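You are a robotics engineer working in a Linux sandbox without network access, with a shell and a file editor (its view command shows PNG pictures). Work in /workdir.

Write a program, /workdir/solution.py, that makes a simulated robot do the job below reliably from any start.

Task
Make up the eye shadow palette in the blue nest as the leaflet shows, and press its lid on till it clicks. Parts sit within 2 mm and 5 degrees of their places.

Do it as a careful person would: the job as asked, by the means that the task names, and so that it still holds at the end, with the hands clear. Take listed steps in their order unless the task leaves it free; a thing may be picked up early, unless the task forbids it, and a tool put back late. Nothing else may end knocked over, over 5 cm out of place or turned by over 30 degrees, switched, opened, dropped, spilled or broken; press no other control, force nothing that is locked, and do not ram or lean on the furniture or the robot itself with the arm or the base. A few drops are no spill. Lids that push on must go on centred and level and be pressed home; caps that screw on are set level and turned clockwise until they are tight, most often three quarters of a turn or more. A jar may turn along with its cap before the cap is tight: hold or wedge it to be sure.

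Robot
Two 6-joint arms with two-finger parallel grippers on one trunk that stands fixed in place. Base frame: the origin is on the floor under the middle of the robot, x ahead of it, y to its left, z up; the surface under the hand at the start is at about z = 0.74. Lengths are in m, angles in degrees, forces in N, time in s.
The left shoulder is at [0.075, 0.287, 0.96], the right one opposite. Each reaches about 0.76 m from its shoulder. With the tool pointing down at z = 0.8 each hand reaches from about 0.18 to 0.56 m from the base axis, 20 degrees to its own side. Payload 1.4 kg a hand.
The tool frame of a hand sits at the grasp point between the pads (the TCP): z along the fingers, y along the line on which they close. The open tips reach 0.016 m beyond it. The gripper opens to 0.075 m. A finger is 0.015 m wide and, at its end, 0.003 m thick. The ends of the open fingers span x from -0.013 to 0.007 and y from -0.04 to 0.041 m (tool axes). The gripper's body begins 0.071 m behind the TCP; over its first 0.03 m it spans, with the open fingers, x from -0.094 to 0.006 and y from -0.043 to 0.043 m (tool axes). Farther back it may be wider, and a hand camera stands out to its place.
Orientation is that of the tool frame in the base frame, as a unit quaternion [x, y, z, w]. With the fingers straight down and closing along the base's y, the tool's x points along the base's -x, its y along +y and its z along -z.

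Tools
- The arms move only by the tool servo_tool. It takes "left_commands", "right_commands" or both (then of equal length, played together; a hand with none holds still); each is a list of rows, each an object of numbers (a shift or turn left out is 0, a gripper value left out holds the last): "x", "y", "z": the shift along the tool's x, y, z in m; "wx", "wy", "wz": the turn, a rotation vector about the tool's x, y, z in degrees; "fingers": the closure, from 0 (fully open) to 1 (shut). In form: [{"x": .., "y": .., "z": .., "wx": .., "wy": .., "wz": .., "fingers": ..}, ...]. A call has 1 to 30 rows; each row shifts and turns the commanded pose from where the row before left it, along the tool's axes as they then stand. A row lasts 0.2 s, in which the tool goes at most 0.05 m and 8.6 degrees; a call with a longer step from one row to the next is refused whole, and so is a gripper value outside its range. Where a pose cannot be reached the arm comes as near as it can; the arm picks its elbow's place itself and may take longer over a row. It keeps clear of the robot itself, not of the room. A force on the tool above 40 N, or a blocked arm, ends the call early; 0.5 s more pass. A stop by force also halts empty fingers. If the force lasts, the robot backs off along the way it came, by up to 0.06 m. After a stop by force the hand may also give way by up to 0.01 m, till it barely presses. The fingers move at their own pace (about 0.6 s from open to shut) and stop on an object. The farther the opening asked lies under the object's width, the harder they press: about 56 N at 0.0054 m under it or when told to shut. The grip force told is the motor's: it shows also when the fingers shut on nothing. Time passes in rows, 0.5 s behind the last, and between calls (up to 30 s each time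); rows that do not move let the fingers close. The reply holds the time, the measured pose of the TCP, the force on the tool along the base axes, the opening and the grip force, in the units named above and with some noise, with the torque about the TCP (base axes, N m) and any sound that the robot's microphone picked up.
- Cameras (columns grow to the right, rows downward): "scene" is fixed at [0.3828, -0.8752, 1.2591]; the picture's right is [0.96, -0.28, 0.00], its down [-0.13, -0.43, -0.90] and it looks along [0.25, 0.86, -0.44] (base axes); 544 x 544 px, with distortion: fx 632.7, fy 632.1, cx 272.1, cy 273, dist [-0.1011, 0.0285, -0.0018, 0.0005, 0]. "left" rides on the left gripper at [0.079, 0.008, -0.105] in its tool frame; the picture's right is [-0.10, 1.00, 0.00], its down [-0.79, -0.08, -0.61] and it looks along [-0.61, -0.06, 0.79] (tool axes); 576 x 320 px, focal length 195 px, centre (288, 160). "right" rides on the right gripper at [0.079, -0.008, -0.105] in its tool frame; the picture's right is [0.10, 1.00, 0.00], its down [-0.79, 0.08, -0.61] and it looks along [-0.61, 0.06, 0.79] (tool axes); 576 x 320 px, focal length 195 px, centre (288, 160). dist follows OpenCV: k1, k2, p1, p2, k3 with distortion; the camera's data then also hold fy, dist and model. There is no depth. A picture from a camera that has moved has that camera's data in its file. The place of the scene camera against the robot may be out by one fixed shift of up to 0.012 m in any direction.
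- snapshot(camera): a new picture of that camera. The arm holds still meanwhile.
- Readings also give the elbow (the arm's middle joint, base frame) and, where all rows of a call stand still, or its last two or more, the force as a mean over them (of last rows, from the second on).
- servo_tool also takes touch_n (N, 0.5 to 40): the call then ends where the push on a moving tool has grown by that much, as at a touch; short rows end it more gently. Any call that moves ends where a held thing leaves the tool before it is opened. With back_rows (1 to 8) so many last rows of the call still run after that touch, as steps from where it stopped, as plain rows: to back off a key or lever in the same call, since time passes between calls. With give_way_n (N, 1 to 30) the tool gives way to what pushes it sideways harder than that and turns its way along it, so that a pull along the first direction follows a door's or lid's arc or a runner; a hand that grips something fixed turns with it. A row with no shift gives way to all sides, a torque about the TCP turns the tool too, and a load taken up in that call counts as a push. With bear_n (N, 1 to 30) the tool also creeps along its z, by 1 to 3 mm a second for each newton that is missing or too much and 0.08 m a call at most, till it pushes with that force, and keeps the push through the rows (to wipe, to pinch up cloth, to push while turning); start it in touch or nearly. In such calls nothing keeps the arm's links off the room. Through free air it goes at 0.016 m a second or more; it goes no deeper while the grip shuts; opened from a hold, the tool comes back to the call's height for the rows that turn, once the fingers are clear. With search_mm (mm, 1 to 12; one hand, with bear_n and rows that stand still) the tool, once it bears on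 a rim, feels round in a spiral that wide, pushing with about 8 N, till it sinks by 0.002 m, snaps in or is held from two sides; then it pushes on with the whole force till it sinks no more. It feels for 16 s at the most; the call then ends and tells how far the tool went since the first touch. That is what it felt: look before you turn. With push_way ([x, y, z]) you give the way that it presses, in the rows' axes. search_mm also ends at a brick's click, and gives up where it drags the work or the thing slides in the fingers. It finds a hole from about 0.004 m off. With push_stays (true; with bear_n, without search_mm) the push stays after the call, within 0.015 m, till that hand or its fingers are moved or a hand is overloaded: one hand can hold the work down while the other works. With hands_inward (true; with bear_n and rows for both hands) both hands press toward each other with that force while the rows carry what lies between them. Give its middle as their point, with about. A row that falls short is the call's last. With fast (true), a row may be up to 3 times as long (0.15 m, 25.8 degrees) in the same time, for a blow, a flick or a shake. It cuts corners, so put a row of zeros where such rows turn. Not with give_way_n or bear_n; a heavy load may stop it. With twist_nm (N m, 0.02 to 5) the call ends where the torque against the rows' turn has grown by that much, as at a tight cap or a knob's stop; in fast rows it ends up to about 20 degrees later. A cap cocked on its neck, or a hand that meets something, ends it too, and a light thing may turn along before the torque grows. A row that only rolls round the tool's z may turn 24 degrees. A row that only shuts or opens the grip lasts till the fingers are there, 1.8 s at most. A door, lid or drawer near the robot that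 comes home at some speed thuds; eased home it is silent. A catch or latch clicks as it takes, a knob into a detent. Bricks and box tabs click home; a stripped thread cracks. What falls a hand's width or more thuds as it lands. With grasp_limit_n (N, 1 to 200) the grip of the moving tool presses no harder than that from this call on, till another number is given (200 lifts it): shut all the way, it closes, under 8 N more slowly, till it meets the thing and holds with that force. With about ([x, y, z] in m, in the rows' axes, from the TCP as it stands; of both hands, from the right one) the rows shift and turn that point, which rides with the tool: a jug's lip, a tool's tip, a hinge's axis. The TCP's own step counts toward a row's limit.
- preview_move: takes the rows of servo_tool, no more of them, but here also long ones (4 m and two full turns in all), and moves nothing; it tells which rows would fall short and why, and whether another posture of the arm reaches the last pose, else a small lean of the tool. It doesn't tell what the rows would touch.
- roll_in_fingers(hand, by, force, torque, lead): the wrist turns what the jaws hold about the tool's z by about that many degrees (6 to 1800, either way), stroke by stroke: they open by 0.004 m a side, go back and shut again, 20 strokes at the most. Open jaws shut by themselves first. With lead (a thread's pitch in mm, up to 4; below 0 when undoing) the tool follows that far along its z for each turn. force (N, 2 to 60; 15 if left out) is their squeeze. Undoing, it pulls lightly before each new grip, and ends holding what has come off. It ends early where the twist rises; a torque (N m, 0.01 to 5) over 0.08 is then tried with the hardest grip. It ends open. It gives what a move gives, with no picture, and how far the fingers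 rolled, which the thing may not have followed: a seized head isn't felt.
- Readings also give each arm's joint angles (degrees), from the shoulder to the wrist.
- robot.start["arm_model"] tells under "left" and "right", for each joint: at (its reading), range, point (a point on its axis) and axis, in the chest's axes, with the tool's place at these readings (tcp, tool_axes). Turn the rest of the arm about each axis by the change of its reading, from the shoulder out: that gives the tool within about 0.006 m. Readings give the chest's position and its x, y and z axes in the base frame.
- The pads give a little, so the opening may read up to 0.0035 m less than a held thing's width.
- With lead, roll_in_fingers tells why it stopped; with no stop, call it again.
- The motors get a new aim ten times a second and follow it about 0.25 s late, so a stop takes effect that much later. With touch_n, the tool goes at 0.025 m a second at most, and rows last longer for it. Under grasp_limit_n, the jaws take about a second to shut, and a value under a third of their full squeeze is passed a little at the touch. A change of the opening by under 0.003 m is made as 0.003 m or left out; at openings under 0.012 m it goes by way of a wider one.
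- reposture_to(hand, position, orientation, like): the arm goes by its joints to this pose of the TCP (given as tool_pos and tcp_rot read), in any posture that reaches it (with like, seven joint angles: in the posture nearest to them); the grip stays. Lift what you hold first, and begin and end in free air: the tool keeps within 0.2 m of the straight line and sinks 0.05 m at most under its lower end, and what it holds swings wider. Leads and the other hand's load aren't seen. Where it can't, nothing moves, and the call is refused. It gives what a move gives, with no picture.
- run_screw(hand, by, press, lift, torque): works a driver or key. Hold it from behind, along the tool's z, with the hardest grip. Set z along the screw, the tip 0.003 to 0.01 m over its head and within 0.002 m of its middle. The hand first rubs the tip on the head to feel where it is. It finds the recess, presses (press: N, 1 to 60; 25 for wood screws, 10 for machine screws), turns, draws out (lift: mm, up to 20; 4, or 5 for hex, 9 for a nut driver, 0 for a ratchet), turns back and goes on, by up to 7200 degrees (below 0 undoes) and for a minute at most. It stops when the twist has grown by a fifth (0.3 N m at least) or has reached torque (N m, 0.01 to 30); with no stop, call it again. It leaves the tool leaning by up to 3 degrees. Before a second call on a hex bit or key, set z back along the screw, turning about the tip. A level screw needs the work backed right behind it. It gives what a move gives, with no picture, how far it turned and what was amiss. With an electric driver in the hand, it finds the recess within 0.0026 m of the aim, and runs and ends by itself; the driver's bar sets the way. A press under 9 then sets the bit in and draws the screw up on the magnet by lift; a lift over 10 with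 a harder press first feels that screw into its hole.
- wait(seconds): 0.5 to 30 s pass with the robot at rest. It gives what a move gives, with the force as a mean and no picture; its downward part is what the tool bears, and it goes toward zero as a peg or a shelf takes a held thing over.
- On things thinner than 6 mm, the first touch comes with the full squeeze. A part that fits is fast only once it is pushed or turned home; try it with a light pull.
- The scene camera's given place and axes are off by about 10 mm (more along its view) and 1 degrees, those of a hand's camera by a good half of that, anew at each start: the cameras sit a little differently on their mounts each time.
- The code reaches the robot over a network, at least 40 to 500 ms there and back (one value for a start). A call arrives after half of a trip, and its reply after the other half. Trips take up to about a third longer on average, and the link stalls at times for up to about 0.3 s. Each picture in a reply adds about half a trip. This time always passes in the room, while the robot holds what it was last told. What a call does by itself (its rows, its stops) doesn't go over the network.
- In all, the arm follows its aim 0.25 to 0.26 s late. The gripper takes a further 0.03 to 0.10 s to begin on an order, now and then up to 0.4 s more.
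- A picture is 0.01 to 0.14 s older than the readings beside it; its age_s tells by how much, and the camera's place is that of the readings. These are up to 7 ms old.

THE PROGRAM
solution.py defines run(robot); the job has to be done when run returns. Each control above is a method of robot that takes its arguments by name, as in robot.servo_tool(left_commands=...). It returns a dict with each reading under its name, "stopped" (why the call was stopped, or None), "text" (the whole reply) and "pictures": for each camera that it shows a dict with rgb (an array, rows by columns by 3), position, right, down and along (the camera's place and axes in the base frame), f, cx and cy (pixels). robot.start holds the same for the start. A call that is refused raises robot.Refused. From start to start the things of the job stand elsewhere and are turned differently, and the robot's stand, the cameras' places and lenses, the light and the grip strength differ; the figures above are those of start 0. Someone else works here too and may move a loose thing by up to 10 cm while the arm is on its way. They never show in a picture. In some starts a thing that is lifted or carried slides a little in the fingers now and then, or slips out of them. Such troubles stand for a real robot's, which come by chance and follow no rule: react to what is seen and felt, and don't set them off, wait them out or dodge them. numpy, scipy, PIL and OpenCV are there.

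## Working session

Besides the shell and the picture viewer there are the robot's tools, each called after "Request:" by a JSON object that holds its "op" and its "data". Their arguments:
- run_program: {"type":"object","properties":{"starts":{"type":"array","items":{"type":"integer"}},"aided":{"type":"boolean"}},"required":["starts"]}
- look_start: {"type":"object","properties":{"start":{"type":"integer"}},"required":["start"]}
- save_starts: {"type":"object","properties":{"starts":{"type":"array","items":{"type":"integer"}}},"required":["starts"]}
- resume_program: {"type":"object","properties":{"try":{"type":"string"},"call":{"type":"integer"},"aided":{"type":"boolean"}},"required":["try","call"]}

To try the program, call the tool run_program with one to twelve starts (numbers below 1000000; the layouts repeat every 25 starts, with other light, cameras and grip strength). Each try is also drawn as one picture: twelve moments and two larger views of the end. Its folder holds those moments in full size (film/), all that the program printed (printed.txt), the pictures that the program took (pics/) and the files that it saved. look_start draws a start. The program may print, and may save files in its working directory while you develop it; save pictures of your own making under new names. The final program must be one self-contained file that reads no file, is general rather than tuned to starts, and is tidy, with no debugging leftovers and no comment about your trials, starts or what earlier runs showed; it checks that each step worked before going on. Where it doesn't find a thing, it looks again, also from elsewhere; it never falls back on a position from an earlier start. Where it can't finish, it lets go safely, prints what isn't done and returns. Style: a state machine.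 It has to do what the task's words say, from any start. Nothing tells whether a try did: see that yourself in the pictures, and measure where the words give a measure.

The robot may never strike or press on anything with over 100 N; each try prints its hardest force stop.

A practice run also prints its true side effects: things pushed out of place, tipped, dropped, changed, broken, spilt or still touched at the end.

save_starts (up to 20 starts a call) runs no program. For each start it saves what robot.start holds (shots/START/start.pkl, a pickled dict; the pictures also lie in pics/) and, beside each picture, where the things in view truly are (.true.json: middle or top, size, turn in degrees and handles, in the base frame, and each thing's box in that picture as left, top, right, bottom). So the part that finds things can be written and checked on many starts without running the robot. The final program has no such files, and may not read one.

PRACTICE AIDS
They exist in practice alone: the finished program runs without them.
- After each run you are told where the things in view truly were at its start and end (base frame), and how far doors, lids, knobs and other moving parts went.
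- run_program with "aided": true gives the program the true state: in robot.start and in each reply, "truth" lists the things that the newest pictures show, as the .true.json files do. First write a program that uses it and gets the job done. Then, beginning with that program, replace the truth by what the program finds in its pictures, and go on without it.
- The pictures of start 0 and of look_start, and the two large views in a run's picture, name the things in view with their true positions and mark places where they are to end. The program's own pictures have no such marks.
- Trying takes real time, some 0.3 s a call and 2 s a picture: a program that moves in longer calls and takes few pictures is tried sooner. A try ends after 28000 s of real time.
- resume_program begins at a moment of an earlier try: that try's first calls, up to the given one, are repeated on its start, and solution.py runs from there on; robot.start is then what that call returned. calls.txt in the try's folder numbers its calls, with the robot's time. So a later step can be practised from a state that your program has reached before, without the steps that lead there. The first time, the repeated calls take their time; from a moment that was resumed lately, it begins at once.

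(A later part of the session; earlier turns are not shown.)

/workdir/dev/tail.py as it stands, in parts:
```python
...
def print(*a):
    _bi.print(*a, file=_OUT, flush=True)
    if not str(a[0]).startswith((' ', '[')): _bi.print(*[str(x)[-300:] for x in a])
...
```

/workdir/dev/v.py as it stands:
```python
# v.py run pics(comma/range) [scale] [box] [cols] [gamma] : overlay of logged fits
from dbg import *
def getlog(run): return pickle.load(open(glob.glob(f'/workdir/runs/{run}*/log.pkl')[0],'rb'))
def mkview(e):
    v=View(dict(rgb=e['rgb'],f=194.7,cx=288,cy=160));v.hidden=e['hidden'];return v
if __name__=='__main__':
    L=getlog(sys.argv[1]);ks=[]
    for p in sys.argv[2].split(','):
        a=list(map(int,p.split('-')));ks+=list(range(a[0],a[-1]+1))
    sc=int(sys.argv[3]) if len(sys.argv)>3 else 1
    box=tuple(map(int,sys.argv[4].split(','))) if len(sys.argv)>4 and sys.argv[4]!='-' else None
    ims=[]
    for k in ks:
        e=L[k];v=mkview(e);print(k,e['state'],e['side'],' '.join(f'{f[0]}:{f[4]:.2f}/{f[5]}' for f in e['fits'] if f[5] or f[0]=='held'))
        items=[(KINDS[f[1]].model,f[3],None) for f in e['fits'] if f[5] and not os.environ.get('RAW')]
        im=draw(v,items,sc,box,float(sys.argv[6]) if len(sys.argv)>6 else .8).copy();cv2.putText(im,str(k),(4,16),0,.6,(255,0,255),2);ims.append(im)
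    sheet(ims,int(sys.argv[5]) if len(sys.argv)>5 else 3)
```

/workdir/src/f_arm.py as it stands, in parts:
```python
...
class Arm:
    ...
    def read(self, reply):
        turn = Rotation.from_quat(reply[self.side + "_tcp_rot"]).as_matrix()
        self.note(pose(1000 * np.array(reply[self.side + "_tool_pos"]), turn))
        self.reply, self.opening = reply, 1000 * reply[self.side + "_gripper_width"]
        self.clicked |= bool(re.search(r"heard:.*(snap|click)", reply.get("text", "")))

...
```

Request:
{"op": "run_program", "data": {"starts": [7,14,12,19], "aided": true}}

```text
start 7: the program ran to its end; ended at 730 s after 403 calls; force stops 0; side effects: none; picture: runs/035_start7/film.png
truly, at the start (base frame, m): palette nest middle [0.477, -0.033, 0.748], turned -149.0 degrees; palette case middle [0.438, 0.382, 0.757], turned -103.0 degrees; palette insert middle [0.524, 0.362, 0.757], turned -103.0 degrees; eye shadow pan middle [0.638, -0.249, 0.756], turned -90.0 degrees; eye shadow pan middle [0.638, -0.317, 0.756], turned -90.0 degrees; eye shadow pan middle [0.638, -0.385, 0.756], turned -90.0 degrees; eye shadow pan middle [0.558, -0.249, 0.756], turned -90.0 degrees; eye shadow pan middle [0.558, -0.317, 0.756], turned -90.0 degrees; eye shadow pan middle [0.558, -0.385, 0.756], turned -90.0 degrees; shadow applicator middle [0.473, -0.317, 0.756], turned -90.0 degrees; palette lid middle [0.61, 0.343, 0.757], turned -103.0 degrees; yellow t-shirt middle [0.31, -0.686, 0.775], its own corners (two of the hem, then the upper outer ends) [[0.305, -0.767, 0.742], [0.287, -0.691, 0.741], [0.408, -0.67, 0.741], [0.237, -0.747, 0.743]], the middle of its top edge [0.362, -0.594, 0.742], 17% lying open; gift box middle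 [0.19, 0.74, 0.885], turned 0.0 degrees; first palette tray middle [0.524, 0.362, 0.75], turned -103.0 degrees; gift box lid middle [0.19, 0.817, 0.977], turned to 110.0 degrees (shut 0.0, open 115.0); small parcel middle [0.4, 0.8, 0.9], turned 0.0 degrees
truly, at the end (base frame, m): palette nest middle [0.477, -0.033, 0.748], turned -149.0 degrees; palette case middle [0.482, -0.04, 0.757], turned -149.0 degrees; palette insert middle [0.482, -0.04, 0.761], turned -149.0 degrees; eye shadow pan middle [0.474, -0.052, 0.765], turned 31.0 degrees; eye shadow pan middle [0.541, -0.012, 0.765], turned -149.0 degrees; eye shadow pan middle [0.43, -0.08, 0.765], turned 31.0 degrees; eye shadow pan middle [0.519, -0.025, 0.765], turned -149.0 degrees; eye shadow pan middle [0.452, -0.065, 0.765], turned -149.0 degrees; eye shadow pan middle [0.497, -0.038, 0.765], turned -149.0 degrees; shadow applicator middle [0.475, -0.025, 0.765], turned -148.0 degrees; palette lid middle [0.482, -0.04, 0.767], turned -148.0 degrees; first palette tray middle [0.524, 0.362, 0.75], turned -103.0 degrees; second palette tray middle [0.553, -0.317, 0.746], turned -90.0 degrees; yellow t-shirt middle [0.31, -0.686, 0.775], its own corners (two of the hem, then the upper outer ends) [[0.305, -0.767, 0.742], [0.287, -0.691, 0.741], [0.408, -0.67, 0.741], [0.237, -0.747, 0.743]], the middle of its top edge [0.362, -0.594, 0.742], 17% lying open; gift box middle [0.19, 0.74, 0.885], turned 0.0 degrees; small parcel middle [0.4, 0.8, 0.9], turned 0.0 degrees
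truly, parts that move: gift box lid turns from 0 (shut) to 115 (open) degrees: 110 at the start, 110 to 110 on the way, 110 at the end

start 14: the program ran to its end; ended at 784 s after 378 calls; force stops 0; side effects: none; picture: runs/035_start14/film.png
truly, at the start (base frame, m): palette nest middle [0.428, 0.058, 0.748], turned 27.0 degrees; palette case middle [0.464, 0.359, 0.757], turned -81.0 degrees; palette insert middle [0.551, 0.373, 0.757], turned -81.0 degrees; eye shadow pan middle [0.633, -0.316, 0.756], turned -103.0 degrees; eye shadow pan middle [0.618, -0.383, 0.756], turned -103.0 degrees; eye shadow pan middle [0.603, -0.449, 0.756], turned -103.0 degrees; eye shadow pan middle [0.554, -0.299, 0.756], turned -103.0 degrees; eye shadow pan middle [0.54, -0.365, 0.756], turned -103.0 degrees; eye shadow pan middle [0.525, -0.431, 0.756], turned -103.0 degrees; shadow applicator middle [0.457, -0.346, 0.756], turned -103.0 degrees; palette lid middle [0.638, 0.386, 0.757], turned -81.0 degrees; yellow t-shirt middle [0.31, -0.686, 0.775], its own corners (two of the hem, then the upper outer ends) [[0.305, -0.767, 0.742], [0.287, -0.691, 0.741], [0.408, -0.67, 0.741], [0.237, -0.747, 0.743]], the middle of its top edge [0.362, -0.594, 0.742], 17% lying open; gift box middle [0.19, 0.74, 0.885], turned 0.0 degrees; gift box lid middle [0.19, 0.817, 0.977], turned to 110.0 degrees (shut 0.0, open 115.0); small parcel middle [0.4, 0.8, 0.9], turned 0.0 degrees; second palette tray middle [0.535, -0.364, 0.746], turned -103.0 degrees
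truly, at the end (base frame, m): palette nest middle [0.428, 0.058, 0.748], turned 27.0 degrees; palette case middle [0.424, 0.064, 0.757], turned -153.0 degrees; palette insert middle [0.424, 0.063, 0.761], turned 27.0 degrees; eye shadow pan middle [0.432, 0.075, 0.765], turned 27.0 degrees; eye shadow pan middle [0.363, 0.04, 0.765], turned 27.0 degrees; eye shadow pan middle [0.478, 0.1, 0.765], turned 27.0 degrees; eye shadow pan middle [0.386, 0.052, 0.765], turned -153.0 degrees; eye shadow pan middle [0.455, 0.088, 0.765], turned -152.0 degrees; eye shadow pan middle [0.408, 0.064, 0.765], turned -153.0 degrees; shadow applicator middle [0.431, 0.05, 0.765], turned -153.0 degrees; palette lid middle [0.424, 0.064, 0.767], turned -153.0 degrees; second palette tray middle [0.535, -0.364, 0.746], turned -103.0 degrees; first palette tray middle [0.551, 0.373, 0.75], turned -81.0 degrees; yellow t-shirt middle [0.31, -0.686, 0.775], its own corners (two of the hem, then the upper outer ends) [[0.305, -0.767, 0.742], [0.287, -0.691, 0.741], [0.408, -0.67, 0.741], [0.237, -0.747, 0.743]], the middle of its top edge [0.362, -0.594, 0.742], 17% lying open; gift box middle [0.19, 0.74, 0.885], turned 0.0 degrees; small parcel middle [0.4, 0.8, 0.9], turned 0.0 degrees
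truly, parts that move: gift box lid turns from 0 (shut) to 115 (open) degrees: 110 at the start, 110 to 110 on the way, 110 at the end

start 12: the program ran to its end; ended at 780 s after 371 calls; force stops 0; side effects: none; picture: runs/035_start12/film.png
truly, at the start (base frame, m): palette nest middle [0.451, -0.094, 0.748], turned 67.0 degrees; palette case middle [0.48, 0.265, 0.757], turned -112.0 degrees; palette insert middle [0.562, 0.231, 0.757], turned -112.0 degrees; eye shadow pan middle [0.6, -0.334, 0.756], turned -84.0 degrees; eye shadow pan middle [0.607, -0.402, 0.756], turned -84.0 degrees; eye shadow pan middle [0.615, -0.469, 0.756], turned -84.0 degrees; eye shadow pan middle [0.52, -0.343, 0.756], turned -84.0 degrees; eye shadow pan middle [0.528, -0.41, 0.756], turned -84.0 degrees; eye shadow pan middle [0.535, -0.478, 0.756], turned -84.0 degrees; shadow applicator middle [0.443, -0.42, 0.756], turned -84.0 degrees; palette lid middle [0.643, 0.198, 0.757], turned -112.0 degrees; yellow t-shirt middle [0.31, -0.736, 0.775], its own corners (two of the hem, then the upper outer ends) [[0.305, -0.817, 0.742], [0.287, -0.741, 0.741], [0.408, -0.72, 0.741], [0.237, -0.797, 0.743]], the middle of its top edge [0.362, -0.644, 0.742], 17% lying open; gift box middle [0.19, 0.69, 0.885], turned 0.0 degrees; small parcel middle [0.4, 0.75, 0.9], turned 0.0 degrees; second palette tray middle [0.523, -0.411, 0.746], turned -84.0 degrees; first palette tray middle [0.562, 0.231, 0.75], turned -112.0 degrees
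truly, at the end (base frame, m): palette nest middle [0.451, -0.095, 0.748], turned 67.0 degrees; palette case middle [0.443, -0.092, 0.757], turned 67.0 degrees; palette insert middle [0.443, -0.092, 0.761], turned 66.0 degrees; eye shadow pan middle [0.441, -0.077, 0.765], turned -114.0 degrees; eye shadow pan middle [0.41, -0.148, 0.765], turned -113.0 degrees; eye shadow pan middle [0.462, -0.029, 0.765], turned -114.0 degrees; eye shadow pan middle [0.42, -0.125, 0.765], turned -114.0 degrees; eye shadow pan middle [0.451, -0.053, 0.765], turned 66.0 degrees; eye shadow pan middle [0.431, -0.101, 0.765], turned 66.0 degrees; shadow applicator middle [0.457, -0.097, 0.765], turned 67.0 degrees; palette lid middle [0.443, -0.092, 0.767], turned -114.0 degrees; second palette tray middle [0.523, -0.411, 0.746], turned -84.0 degrees; gift box middle [0.19, 0.69, 0.885], turned 0.0 degrees; first palette tray middle [0.562, 0.231, 0.75], turned -112.0 degrees; small parcel middle [0.4, 0.75, 0.9], turned 0.0 degrees; yellow t-shirt middle [0.31, -0.736, 0.775], its own corners (two of the hem, then the upper outer ends) [[0.305, -0.817, 0.742], [0.287, -0.741, 0.741], [0.408, -0.72, 0.741], [0.237, -0.797, 0.743]], the middle of its top edge [0.362, -0.644, 0.742], 17% lying open

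start 19: the program ran to its end; ended at 795 s after 364 calls; force stops 0; side effects: none; picture: runs/035_start19/film.png
truly, at the start (base frame, m): palette nest middle [0.413, 0.055, 0.748], turned -165.0 degrees; palette case middle [0.469, 0.462, 0.757], turned -115.0 degrees; palette insert middle [0.548, 0.425, 0.757], turned -115.0 degrees; eye shadow pan middle [0.608, -0.203, 0.756], turned -86.0 degrees; eye shadow pan middle [0.613, -0.271, 0.756], turned -86.0 degrees; eye shadow pan middle [0.618, -0.339, 0.756], turned -86.0 degrees; eye shadow pan middle [0.528, -0.209, 0.756], turned -86.0 degrees; eye shadow pan middle [0.533, -0.277, 0.756], turned -86.0 degrees; eye shadow pan middle [0.538, -0.345, 0.756], turned -86.0 degrees; shadow applicator middle [0.448, -0.283, 0.756], turned -86.0 degrees; palette lid middle [0.628, 0.388, 0.757], turned -115.0 degrees; yellow t-shirt middle [0.31, -0.636, 0.775], its own corners (two of the hem, then the upper outer ends) [[0.305, -0.717, 0.742], [0.287, -0.641, 0.741], [0.408, -0.62, 0.741], [0.237, -0.697, 0.743]], the middle of its top edge [0.362, -0.544, 0.742], 17% lying open; gift box middle [0.19, 0.79, 0.885], turned 0.0 degrees; second palette tray middle [0.528, -0.277, 0.746], turned -86.0 degrees; first palette tray middle [0.548, 0.425, 0.75], turned -115.0 degrees; small parcel middle [0.4, 0.85, 0.9], turned 0.0 degrees
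truly, at the end (base frame, m): palette nest middle [0.413, 0.055, 0.748], turned -165.0 degrees; palette case middle [0.416, 0.047, 0.757], turned -165.0 degrees; palette insert middle [0.416, 0.047, 0.761], turned -165.0 degrees; eye shadow pan middle [0.405, 0.037, 0.765], turned 15.0 degrees; eye shadow pan middle [0.481, 0.057, 0.765], turned 15.0 degrees; eye shadow pan middle [0.355, 0.024, 0.765], turned 15.0 degrees; eye shadow pan middle [0.455, 0.051, 0.765], turned -164.0 degrees; eye shadow pan middle [0.38, 0.031, 0.765], turned -165.0 degrees; eye shadow pan middle [0.431, 0.044, 0.765], turned -165.0 degrees; shadow applicator middle [0.412, 0.062, 0.765], turned 15.0 degrees; palette lid middle [0.416, 0.047, 0.767], turned -165.0 degrees; yellow t-shirt middle [0.31, -0.636, 0.775], its own corners (two of the hem, then the upper outer ends) [[0.305, -0.717, 0.742], [0.287, -0.641, 0.741], [0.408, -0.62, 0.741], [0.237, -0.697, 0.743]], the middle of its top edge [0.362, -0.544, 0.742], 17% lying open; second palette tray middle [0.528, -0.277, 0.746], turned -86.0 degrees; first palette tray middle [0.548, 0.425, 0.75], turned -115.0 degrees
```

```bash
cd /workdir && cat > dev/stat.py <<'E'
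import sys,glob,re,collections,numpy as np
np.set_printoptions(precision=1,suppress=True,linewidth=170)
def vec(l): return np.array(re.findall(r'-?\d+\.?\d*(?:e-?\d+)?',l[l.index('['):l.index(']')]),float)
for f in sorted(glob.glob(f'/workdir/runs/{sys.argv[1]}*/dev.txt')):
    t=open(f).read().split('\n');part=None;c=collections.OrderedDict();msg=[]
    for l in t:
        if l.startswith('['):
            s,p=l[1:].split()[:2]
            if s not in('search','survey'): part=p
            c.setdefault(part,collections.Counter())[s[:3].upper()]+=1
        elif l.startswith('  ') and not l.startswith('   '): c.setdefault(part,collections.Counter())[l.split()[0]]+=1
        elif l.startswith('   STOP') or l.startswith('   SOUND'): msg.append(l.strip()[:75])
        elif l and not l.startswith(' '): msg.append(l[:100])
    print(f.split('/')[3],' '.join(f"{str(p)[:4]}:"+''.join(f'{ch}{k[n]}' for n,ch in (('SEA','S'),('APP','A'),('off','o'),('GRA','g'),('PUT','P'),('down','d'),('INS','I'),('PRE','p')) if k[n]>(0 if ch in 'SP' else 1)) for p,k in c.items()))
    for m in msg:
        if 'heard: snap' not in m: print('     ',m)
    if len(sys.argv)>2:
        for key in sys.argv[2:]:
            v=np.array([vec(l) for l in t if l.strip().startswith(key+' ')]);print('   ',key,len(v),v.mean(0),v.std(0))
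E
python dev/stat.py 035 look rise gauge lies
```

```text
035_start12 None:S3 case:A2o4g2P1d2 inse:S1o2 crea:d2 pink:o2 gold:o3 brow:o2d3 purp:d2 gree: appl:S1d4 lid:A2o7g2P1d4 None:
    look 144 [-0.4  0.3  0.1] [0.6 0.9 0.3]
    rise 12 [ 1.1 -0.5 -0.3] [1.5 0.7 0.7]
    gauge 6 [ 0.6 15.7  4.3 -0.2 -0.1  0.1] [0.8 1.4 0.4 0.2 0.2 0.2]
    lies 36 [-0.1 -0.1 -0.6  0.5  0.1 -0. ] [0.4 0.4 0.9 0.9 0.5 0.3]
035_start14 None:S4 case:o2 inse:S1 crea: pink:o3 gold: brow:o2 purp:o2d3 gree:A2o3g2P1 appl:S1d10 lid:A2o4g2P1d5 None:
    look 148 [ 0.1 -0.1  0.1] [0.7 0.4 0.2]
    rise 12 [ 0.6  0.1 -0.3] [1.3 1.  0.5]
    gauge 6 [ 0.2 16.7  4.5  0.  -0.2 -0. ] [1.1 1.  0.6 0.2 0.3 0.1]
    lies 39 [-0.2  0.  -0.5 -0.3  0.5 -0.2] [0.4 0.3 0.9 2.1 0.6 0.5]
035_start19 None:S3 case: inse:S1o3 crea:d4 pink:d3 gold:o2 brow:o3g3d2 purp:o2 gree:o2g2 appl:S2A3o2g2P1d7 lid:o3 None:
    look 141 [ 0.1 -0.2 -0. ] [0.6 0.4 0.3]
    rise 14 [ 0.5  0.  -0.2] [1.3 0.9 1.5]
    gauge 6 [-0.1 15.4  5.2 -0.1  0.2  0. ] [0.9 0.3 0.6 0.3 0.2 0.2]
    lies 34 [ 0.3  0.1 -0.2 -0.1 -0.2 -0.1] [0.4 0.4 0.6 0.8 0.6 0.6]
035_start7 None:S3 case:A2o3g2P1d3 inse:S1o4d2 crea:A2o4g2P1d2 pink:o2d2 gold:o4d4 brow:o5d2 purp:d2 gree:o2d2 appl:S1o2d2 lid:o2d3 None:
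    look 160 [ 0.3 -0.2  0.1] [0.4 1.  0.2]
    rise 12 [ 0.8 -0.2 -0.4] [1.1 0.8 0.7]
    gauge 6 [-0.6 15.8  4.2 -0.1 -0.  -0.1] [0.8 0.3 0.6 0.2 0.3 0.1]
    lies 33 [-0.2 -0.  -0.4  0.4 -0.1  0.1] [0.5 0.3 0.8 1.  0.8 0.3]
```

View /workdir/runs/035_start19/film.png

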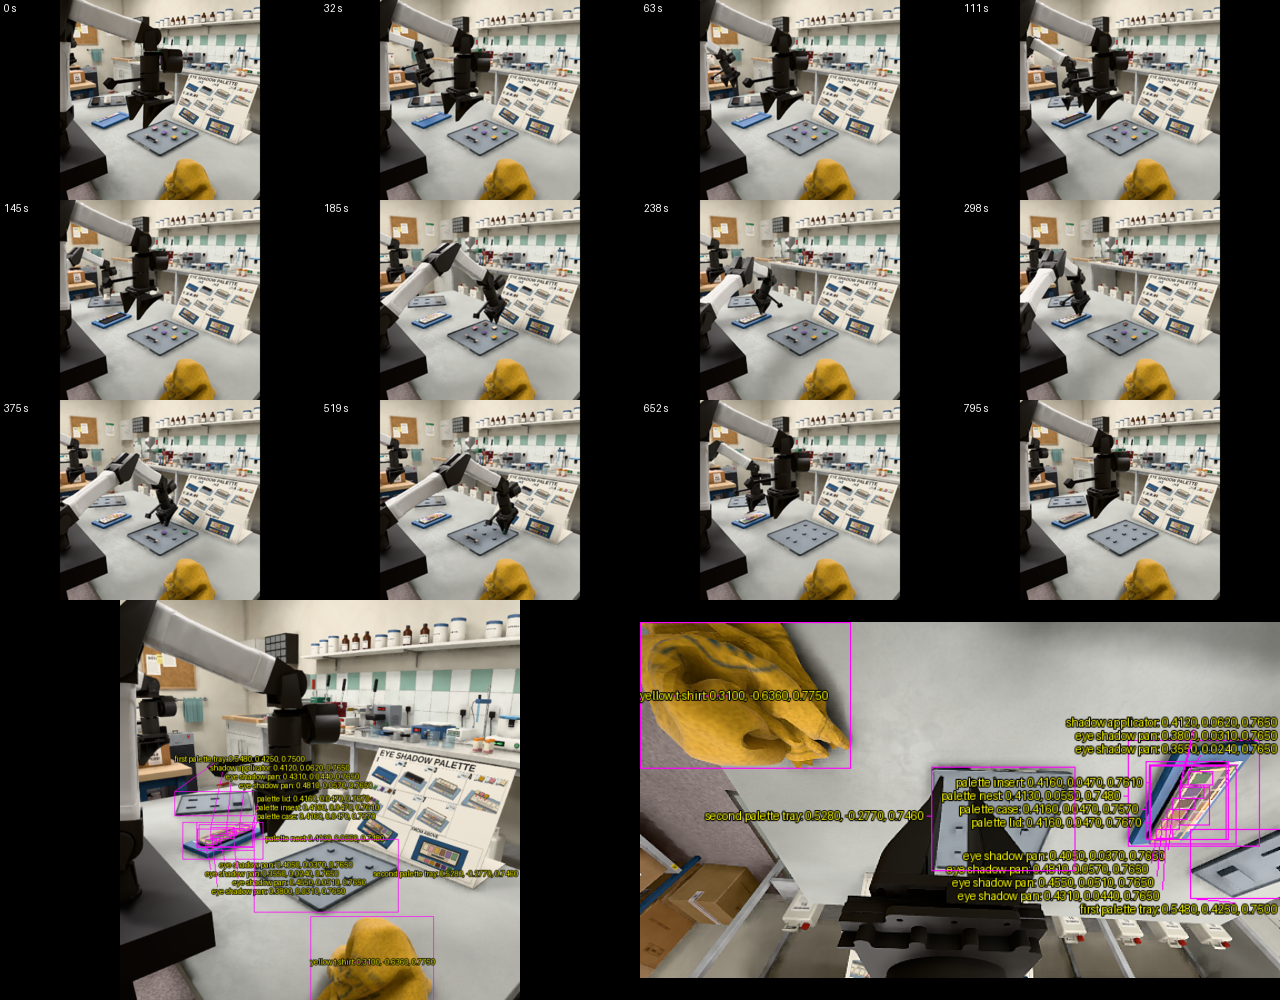

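```bash
cd /workdir && grep -E "look|^\[" runs/035_start7/dev.txt | awk 'NR<75{printf "%s | ", $0} END{print ""}' | sed 's/    look//g'; echo; awk '/\[bring applicator/,/\[approach lid/' runs/035_start14/dev.txt | grep -v look;  awk '/\[approach applicator/,/\[approach lid/' runs/035_start19/dev.txt | grep -v -e look -e lower
```

```text
[survey None c0 p0] | [search nest c0 p0] |  [ 0.3 -0.3 -0. ] |  [0. 0. 0.] | [survey None c5 p2] | [search insert c5 p2] |  [0.2 0.3 0.1] |  [ 0. -0.  0.] | [survey None c9 p4] |  [-0.7  1.2  0.3] |  [ 0.9  0.  -0. ] | [search case c14 p6] |  [ 0.1 -0.1  0.3] |  [-0.6  0.2 -0.2] |  [-0.1  0.1  0.1] |  [0.1 0.4 0.5] |  [0.2 0.  0.3] |  [-0.   0.1  0.5] |  [0.  0.1 0.2] |  [ 0.  -0.1  0.2] | [approach case c31 p14] |  [1.1 0.4 0.3] |  [1.3 0.5 0.5] |  [1.2 0.1 0.3] |  [0.9 0.4 0. ] | [grasp case c40 p18] |  [1.1 0.1 0.1] | [bring case c45 p19] |  [0.6 2.  0.1] | [put_aside case c49 p20] |  [ 0.4  0.  -0. ] |  [ 0.4 -0.1  0.1] | [approach case c56 p22] |  [ 0.2 -0.5  0.2] |  [-0.2 -0.2  0.3] |  [ 0.  -0.5  0.3] | [grasp case c64 p25] |  [-0.  -0.5  0.2] | [bring case c69 p26] |  [-0.2 -0.4 -0.1] |  [ 0.2 -0.7  0.1] |  [ 0.1 -0.5  0.2] |  [ 0.  -0.8  0.3] |  [-0.1 -0.5  0.3] | [inspect case c81 p31] |  [ 0.  -0.7  0. ] | [approach insert c82 p32] |  [-0.2  1.9  0.2] |  [0.1 2.  0.2] |  [-0.1  1.7 -0.1] |  [-0.2  1.7 -0.1] |  [0.  2.  0.2] |  [0.1 1.9 0.4] | [grasp insert c96 p38] |  [-0.2  1.8 -0. ] | [bring insert c101 p39] |  [0.8 1.8 0. ] |  [0.8 1.9 0. ] |  [0.5 2.  0.3] |  [0.5 1.8 0.2] | [inspect insert c111 p43] |  [0.8 2.1 0.3] | [search cream c112 p44] |  [ 0.  -0.3  0.1] |  [ 0.4 -0.2  0.2] | [approach cream c118 p46] |  [0.1 0.1 0.1] |  [ 0.  -0.1 -0.2] |  [ 0.4 -0.1  0. ] |  [0.4 0.5 0.2] | [grasp cream c127 p50] |  [ 0.4 -0.2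 -0.2] | [put_aside cream c132 p51] |  [ 0.  -0.4  0.4] | 

[bring applicator c276 p108]
  in hand [ 2.3  0.  -1.   0.3  0.6 -0.6]
    lower [ 0.2 -0.7  0.6 -0.3 -0.1 -0.1] [-0.3 -0.3  0.4 -0.2 -0.3 -0.1] 1 [ 0.7 -1.  -3.3] 
  down  [ 2.3  0.9  4.  -0.  -0.8  0.1] 4.6 [0. 0. 0.]
  down  [-0.1  1.5  5.7 -0.1 -0.7 -0.4] 6.3 [-1.8 -0.7 -0.1]
  down  [-0.6  1.3  5.2 -0.2 -0.6  0.1] 5.6 [-1.7 -1.3  0.1]
  down  [-0.6  1.2  2.9 -0.1 -0.2  0.9] 3.1 [-1.5 -1.8  0.1]
  down  [-0.5  1.   3.  -0.  -0.2  0.5] 3.2 [-1.3 -2.2 -0.2]
  down  [-0.5 -0.5  5.1 -0.5 -1.1 -2.3] 6.0 [-1.2 -2.6 -0.4]
  down  [-0.6  1.2  4.1  0.  -0.3  1.4] 4.4 [-1.  -2.4  0.4]
  down  [ 0.6  1.   3.7  0.2 -0.3  0.5] 3.9 [-0.8 -2.8 -0.1]
  down  [ 1.  -0.6  3.2  0.1 -2.  -1.1] 4.7 [-1.  -3.2 -0.3]
  down  [-1.2  0.8  2.7  0.3  0.1  1.3] 2.7 [-1.3 -3.   0.1]
[inspect applicator c303 p120]
  lies  cream [ 0.   0.  -1.5 -0.2 -0.3 -0.5]
  lies  pink [ 0.3 -0.2 -1.3  0.8  0.7 -0.4]
  lies  gold [-0.4  0.1 -1.5  0.7  0.5 -0.3]
  lies  brown [-0.4 -0.3 -1.5  1.1  1.6 -0.1]
  lies  purple [-0.  -0.  -0.9  0.   0.3  0.1]
  lies  cream [ 0.2  0.3 -0.7  0.9 -0.9 -1.3]
  lies  pink [ 0.2 -0.2 -1.   0.5  0.3 -0.3]
  lies  gold [-0.4  0.2 -1.2  0.3  0.5 -0.4]
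  lies  brown [-0.4 -0.3 -1.4  0.3  1.5 -0.4]
  lies  purple [-0.  -0.  -1.1 -0.   0.3  0.3]
  lies  green [ 0.3 -0.2 -1.3 -0.6  0.9 -1.1]
  lies  applicator [ 0.9  0.4 -1.1 -9.  -0.5 -0.2]
  lies  cream [ 0.2  0.3 -0.7  0.9 -0.9 -1.3]
  lies  pink [ 0.2 -0.2 -1.   0.5  0.3 -0.3]
  lies  gold [-0.4  0.2 -1.   0.3  0.5 -0.4]
  lies  brown [-0.4 -0.3 -1.1  0.3  1.5 -0.4]
  lies  purple [-0.1 -0.1 -0.7  0.   0.3  0.3]
  lies  green [ 0.2 -0.2 -0.9 -0.6  0.9 -1.1]
  lies  applicator [ 0.8  0.4 -0.7 -9.1 -0.5 -0.2]
[search lid c309 p123]
  plan left 69 False (180, 8, -12, 14) [ 344. -120.]
[approach lid c314 p125]
[approach applicator c262 p101]
[search applicator c264 p102]
  plan right 1 True (0, 8, 0, 0) [417.7  53. ]
[approach applicator c266 p103]
  felt 18.5 -2.8
  off [-0.7  0.9  0.   0.1  0.1  0.1] 0.1
[grasp applicator c275 p107]
  width 6.8 47.3
  rise [-1.4 -0.1 -0.8]
[bring applicator c280 p108]
[put_aside applicator c280 p108]
  spot [ 344. -120.] 30
  plan left 0 True (180, 0, 0, 0) [417.7  53. ]
[approach applicator c286 p110]
  felt 5.1 1.9
  off [ 1.7 -0.6 -0.5  0.  -0.1  0.1] 0.5
[grasp applicator c296 p114]
  width 6.8 46.1
  rise [ 0.5 -1.9  0.7]
[bring applicator c301 p115]
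  in hand [-1.4  0.1  0.7 -0.1  0.5  0.3]
  down  [ -0.4  -0.8  -1.   -3.4 -11.6   0.7] 8.1 [0. 0. 0.]
  down  [-0.5 -1.   2.4 -4.  -6.6  0.3] 7.8 [ 0.3  0.6 -0.8]
  down  [-3.2  3.9 14.3  2.5 12.5 -2.4] 24.1 [ 0.5  1.  -1. ]
  down  [-0.  -1.1 -0.6 -1.8 -4.8  0.9] 3.3 [ 1.7 -0.4 -0.3]
  down  [-1.1 -0.8 -4.3 -1.4 -8.9  0.5] 2.6 [ 1.7  0.  -0.6]
  down  [ 2.6  1.5 10.5  2.5 14.5 -3.1] 21.8 [ 2.   0.3 -0.8]
  down  [ 1.3  1.   2.3 -0.1  0.3 -0.3] 2.5 [ 1.1 -0.3  0.2]
[inspect applicator c321 p124]
  lies  cream [ 0.2 -0.2 -0.1 -0.6 -0.7  0.1]
  lies  pink [ 0.2 -0.3 -0.4 -0.4 -0.7  0.5]
  lies  gold [-0.1  0.3 -0.5 -0.8 -1.1  0.9]
  lies  brown [ 0.2  0.7 -0.6 -0.8  0.1  0.1]
  lies  purple [-0.  -0.1 -0.6 -0.1 -0.6 -0.4]
  lies  green [ 0.2  0.1 -0.6 -0.2  1.   0.4]
  lies  applicator [ 0.9  0.4 -0.2  1.1  0.6  0.2]
  lies  cream [ 0.2 -0.2 -0.1 -0.6 -0.7  0.1]
  lies  pink [ 0.2 -0.3 -0.4 -0.4 -0.7  0.5]
  lies  gold [-0.1  0.3 -0.5 -0.8 -1.1  0.9]
  lies  brown [ 0.2  0.6 -0.5 -0.8  0.1  0.1]
  lies  purple [-0.  -0.1 -0.5 -0.1 -0.6 -0.4]
  lies  green [ 0.2  0.  -0.4 -0.2  1.   0.4]
  lies  applicator [ 1.   0.3 -0.   1.2  0.6  0.1]
[search lid c326 p127]
  plan left 33 True (0, 34, 2, 22) [421.7  37.8]
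[approach lid c330 p129]
```

```bash
cd /workdir/dev && python v.py 035_start19 114-124 3 190,20,200,230 4 && cp /tmp/a.png /tmp/b.png
```

```text
114 grasp applicator left held:1.00/33 nest:0.95/129 case:0.87/34 insert:0.90/47 green:1.00/70
115 bring applicator left held:0.84/30 nest:1.00/356 case:0.67/101 insert:1.00/120 pink:1.00/10 gold:1.00/24 brown:1.00/33 purple:1.00/41 green:1.00/50
116 bring applicator left held:1.00/33 nest:1.00/358 case:0.87/82 insert:1.00/112 pink:1.00/10 gold:1.00/22 brown:1.00/37 purple:1.00/48 green:1.00/58
117 bring applicator left held:0.59/20 held:0.71/23 nest:1.00/349 case:0.55/63 insert:0.94/105 gold:1.00/22 brown:1.00/39 purple:1.00/50 green:1.00/64
118 bring applicator left held:0.55/17 held:0.64/25 nest:1.00/373 case:0.78/73 insert:0.80/89 pink:1.00/8 gold:1.00/20 brown:1.00/37 purple:1.00/48 green:1.00/66
119 bring applicator left held:0.38/12 held:0.92/28 nest:1.00/393 case:0.88/84 insert:0.78/73 pink:1.00/6 gold:1.00/20 brown:1.00/34 purple:1.00/48 green:1.00/67
120 bring applicator left held:0.52/15 held:0.66/21 nest:1.00/361 case:0.81/76 insert:0.78/95 gold:1.00/21 brown:1.00/37 purple:1.00/49 green:0.98/63
121 bring applicator left held:0.51/14 held:0.67/22 nest:1.00/378 case:0.88/72 insert:0.70/93 gold:1.00/18 brown:1.00/36 purple:1.00/47 green:1.00/64
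122 bring applicator left held:0.43/13 held:1.00/31 nest:0.99/406 case:0.86/94 insert:0.81/98 pink:0.40/3 gold:1.00/17 brown:0.92/30 purple:1.00/44 green:1.00/60
123 bring applicator left held:0.81/23 nest:1.00/357 case:0.82/89 insert:0.89/102 gold:1.00/18 brown:1.00/37 purple:1.00/47 green:0.97/60
124 inspect applicator left nest:1.00/361 case:0.83/89 insert:0.92/109 pink:1.00/8 gold:1.00/19 brown:1.00/33 purple:1.00/41 green:1.00/53 applicator:0.72/37
```

View /tmp/b.png

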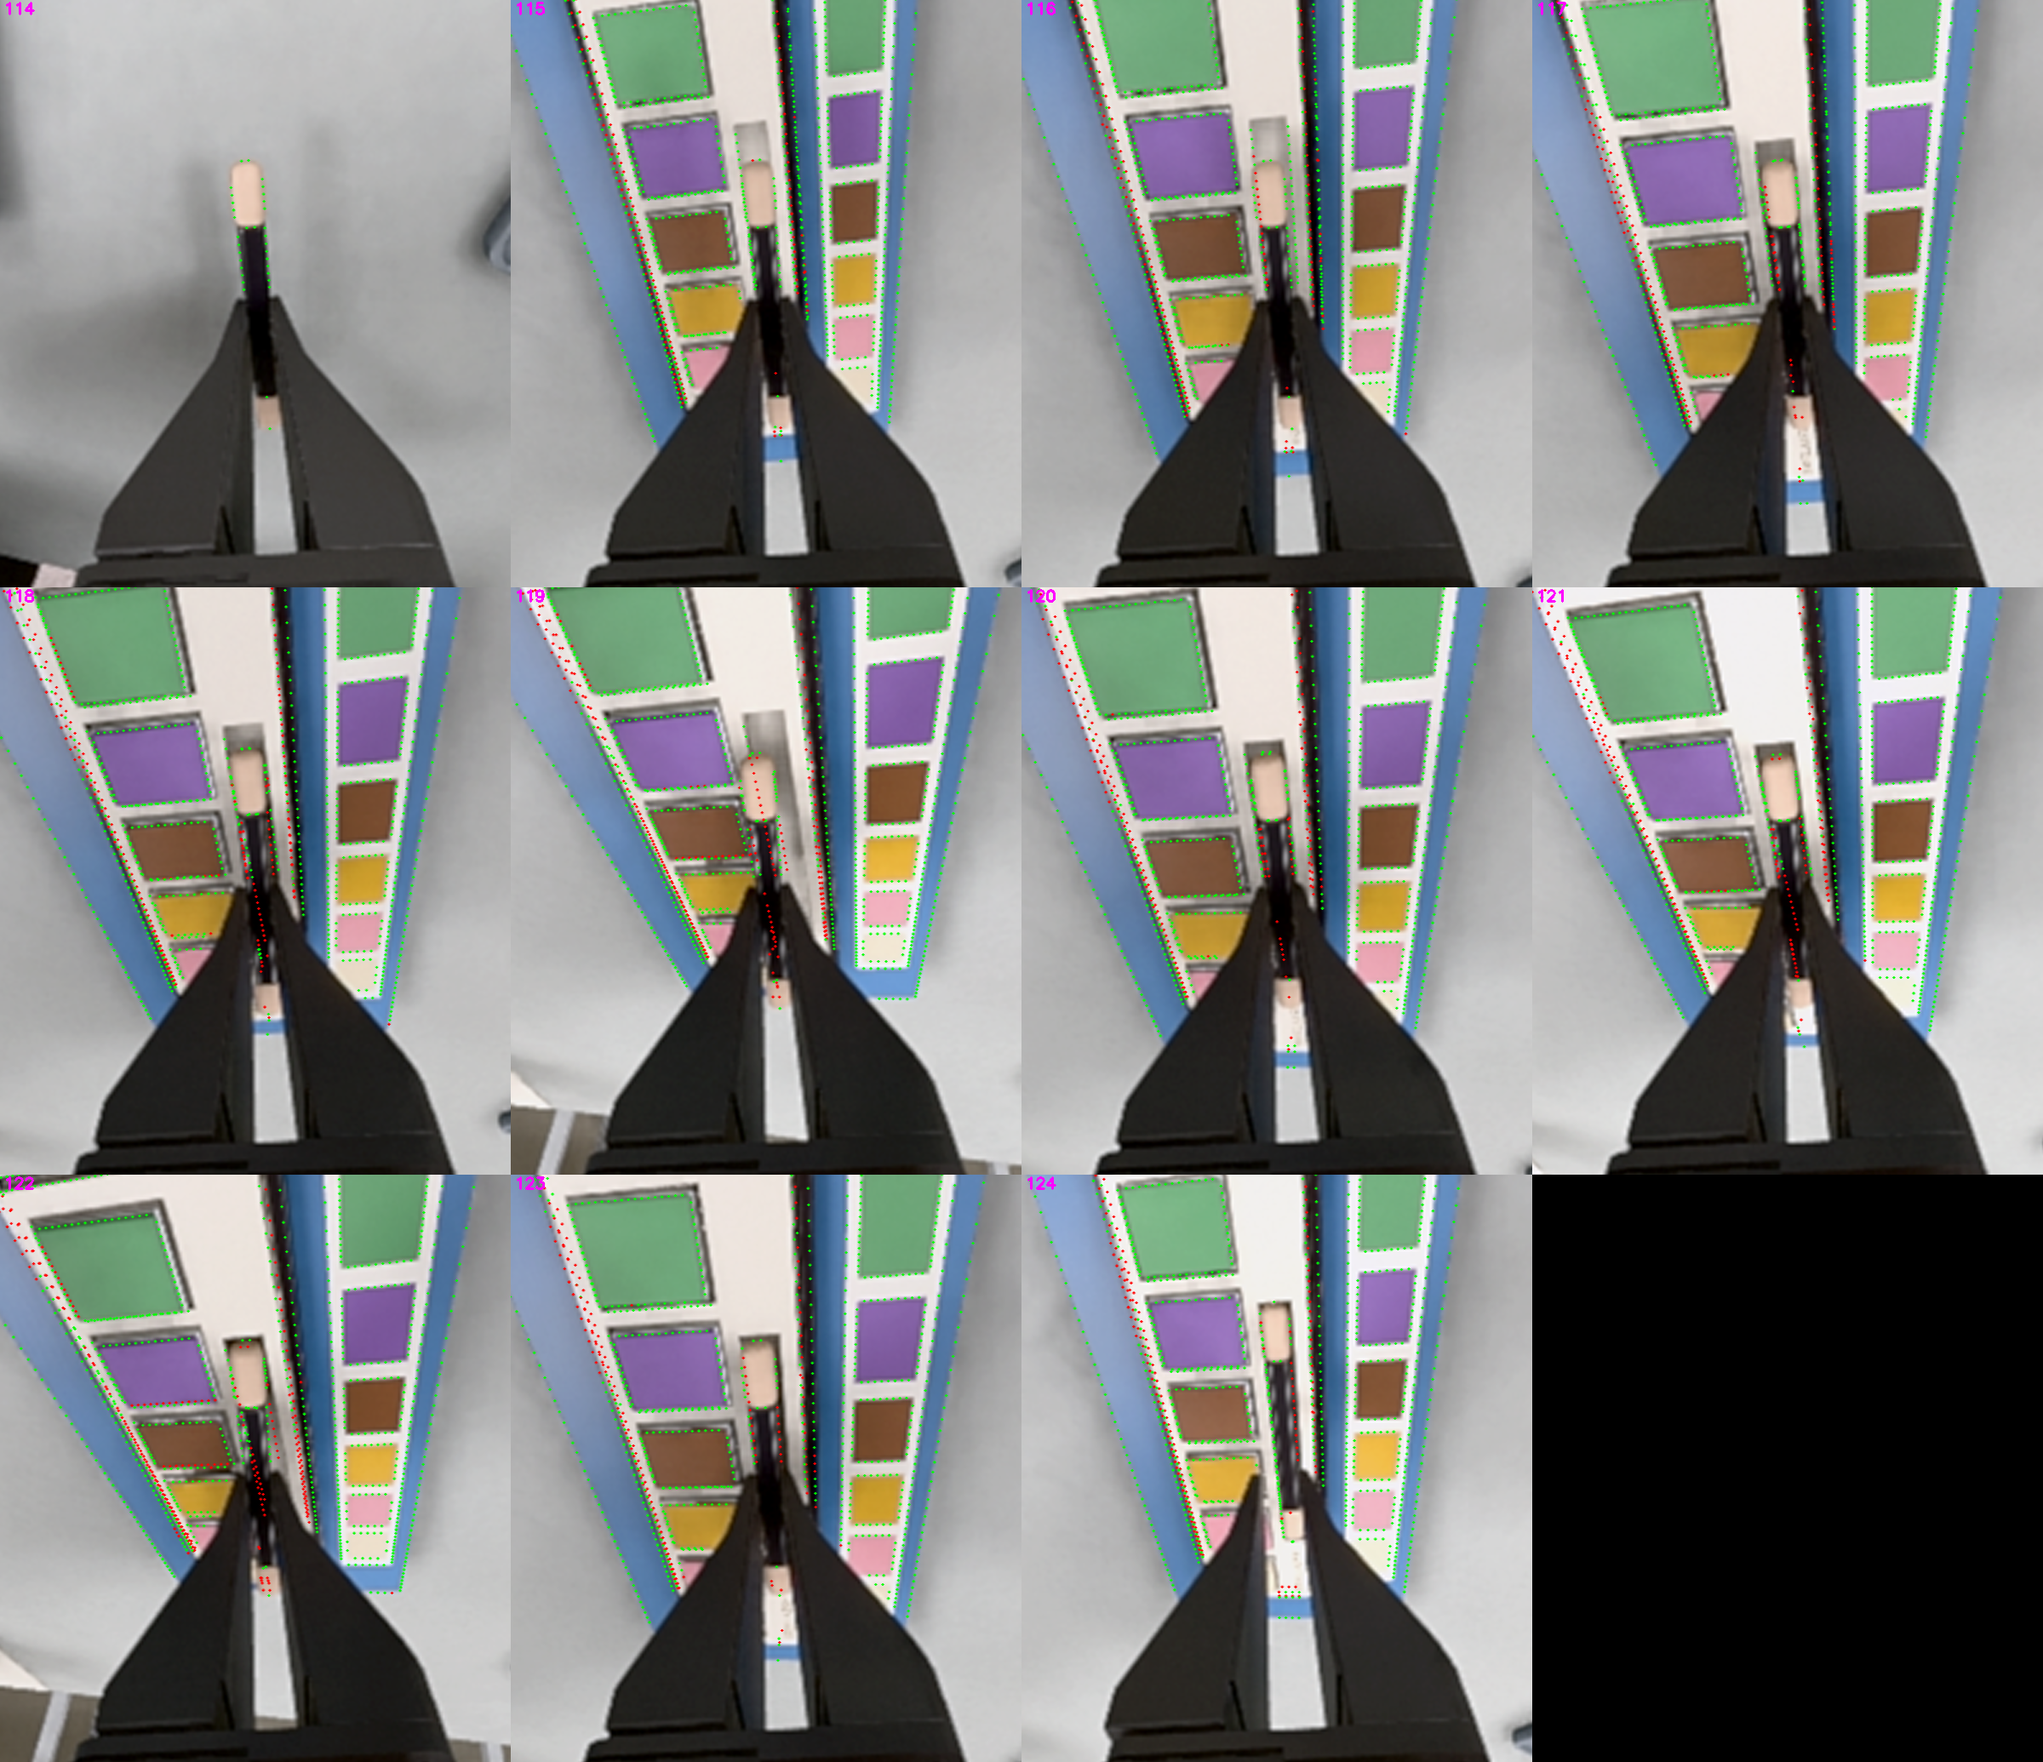

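```bash
cd /workdir/dev && RAW=1 python v.py 035_start14 109-120 4 230,50,120,170 6 && cp /tmp/a.png /tmp/b.png; awk '/\[approach applicator/,/\[bring applicator/' ../runs/035_start14/dev.txt | grep -v -e look -e lower; grep -B1 "approach applicator" ../runs/035_start14/dev.txt
```

```text
109 bring applicator right held:0.76/26 nest:1.00/383 case:0.88/76 insert:0.89/97 cream:1.00/78 pink:1.00/57 gold:0.98/40 brown:0.78/21 purple:1.00/11
110 bring applicator right held:0.79/26 nest:0.99/379 case:0.84/73 insert:0.92/96 cream:1.00/73 pink:1.00/61 gold:1.00/44 brown:1.00/25 purple:1.00/10
111 bring applicator right held:0.78/26 nest:0.99/380 case:0.77/67 insert:0.77/89 cream:1.00/86 pink:1.00/59 gold:1.00/43 brown:1.00/24 purple:1.00/9
112 bring applicator right held:0.79/26 nest:0.99/380 case:0.72/62 insert:0.87/92 cream:1.00/86 pink:1.00/59 gold:1.00/43 brown:0.77/19 purple:1.00/8
113 bring applicator right held:0.74/25 nest:1.00/381 case:0.61/50 insert:0.95/100 cream:1.00/87 pink:1.00/59 gold:1.00/43 brown:1.00/23 purple:1.00/8
114 bring applicator right held:0.83/30 nest:1.00/377 case:0.63/51 insert:0.96/103 cream:1.00/88 pink:1.00/59 gold:1.00/43 brown:0.79/20 purple:1.00/9
115 bring applicator right held:0.67/24 nest:1.00/375 case:0.80/69 insert:0.93/96 cream:1.00/86 pink:1.00/59 gold:1.00/43 brown:0.86/21 purple:1.00/10
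116 bring applicator right held:0.81/27 nest:1.00/384 case:0.69/58 insert:1.00/86 cream:0.94/81 pink:1.00/59 gold:1.00/43 brown:0.73/18 purple:1.00/8
117 bring applicator right held:0.76/25 nest:0.98/387 case:0.61/50 insert:0.91/96 cream:1.00/88 pink:1.00/60 gold:1.00/43 brown:0.82/20 purple:1.00/8
118 bring applicator right held:0.72/23 nest:1.00/379 case:0.78/66 insert:0.87/96 cream:1.00/90 pink:1.00/61 gold:1.00/43 brown:0.92/23 purple:1.00/11
119 bring applicator right held:0.91/31 nest:0.97/381 case:0.67/54 insert:0.93/84 cream:1.00/86 pink:1.00/59 gold:1.00/43 brown:0.85/20 purple:1.00/8
120 inspect applicator right nest:1.00/361 case:0.98/90 insert:0.75/97 cream:1.00/46 pink:1.00/50 gold:1.00/37 brown:1.00/29 purple:1.00/14 green:0.83/5 applicator:0.63/36
[approach applicator c261 p103]
  felt 14.5 1.2
  off [-1.7  0.3  0.8 -0.6 -0.2  0.1] -0.3
[grasp applicator c271 p107]
  width 6.8 50.9
  rise [ 0.9  2.4 -0.4]
[bring applicator c276 p108]
  plan right 5 True (0, 16, 0, 0) [429.7  64.7]
[approach applicator c261 p103]
```

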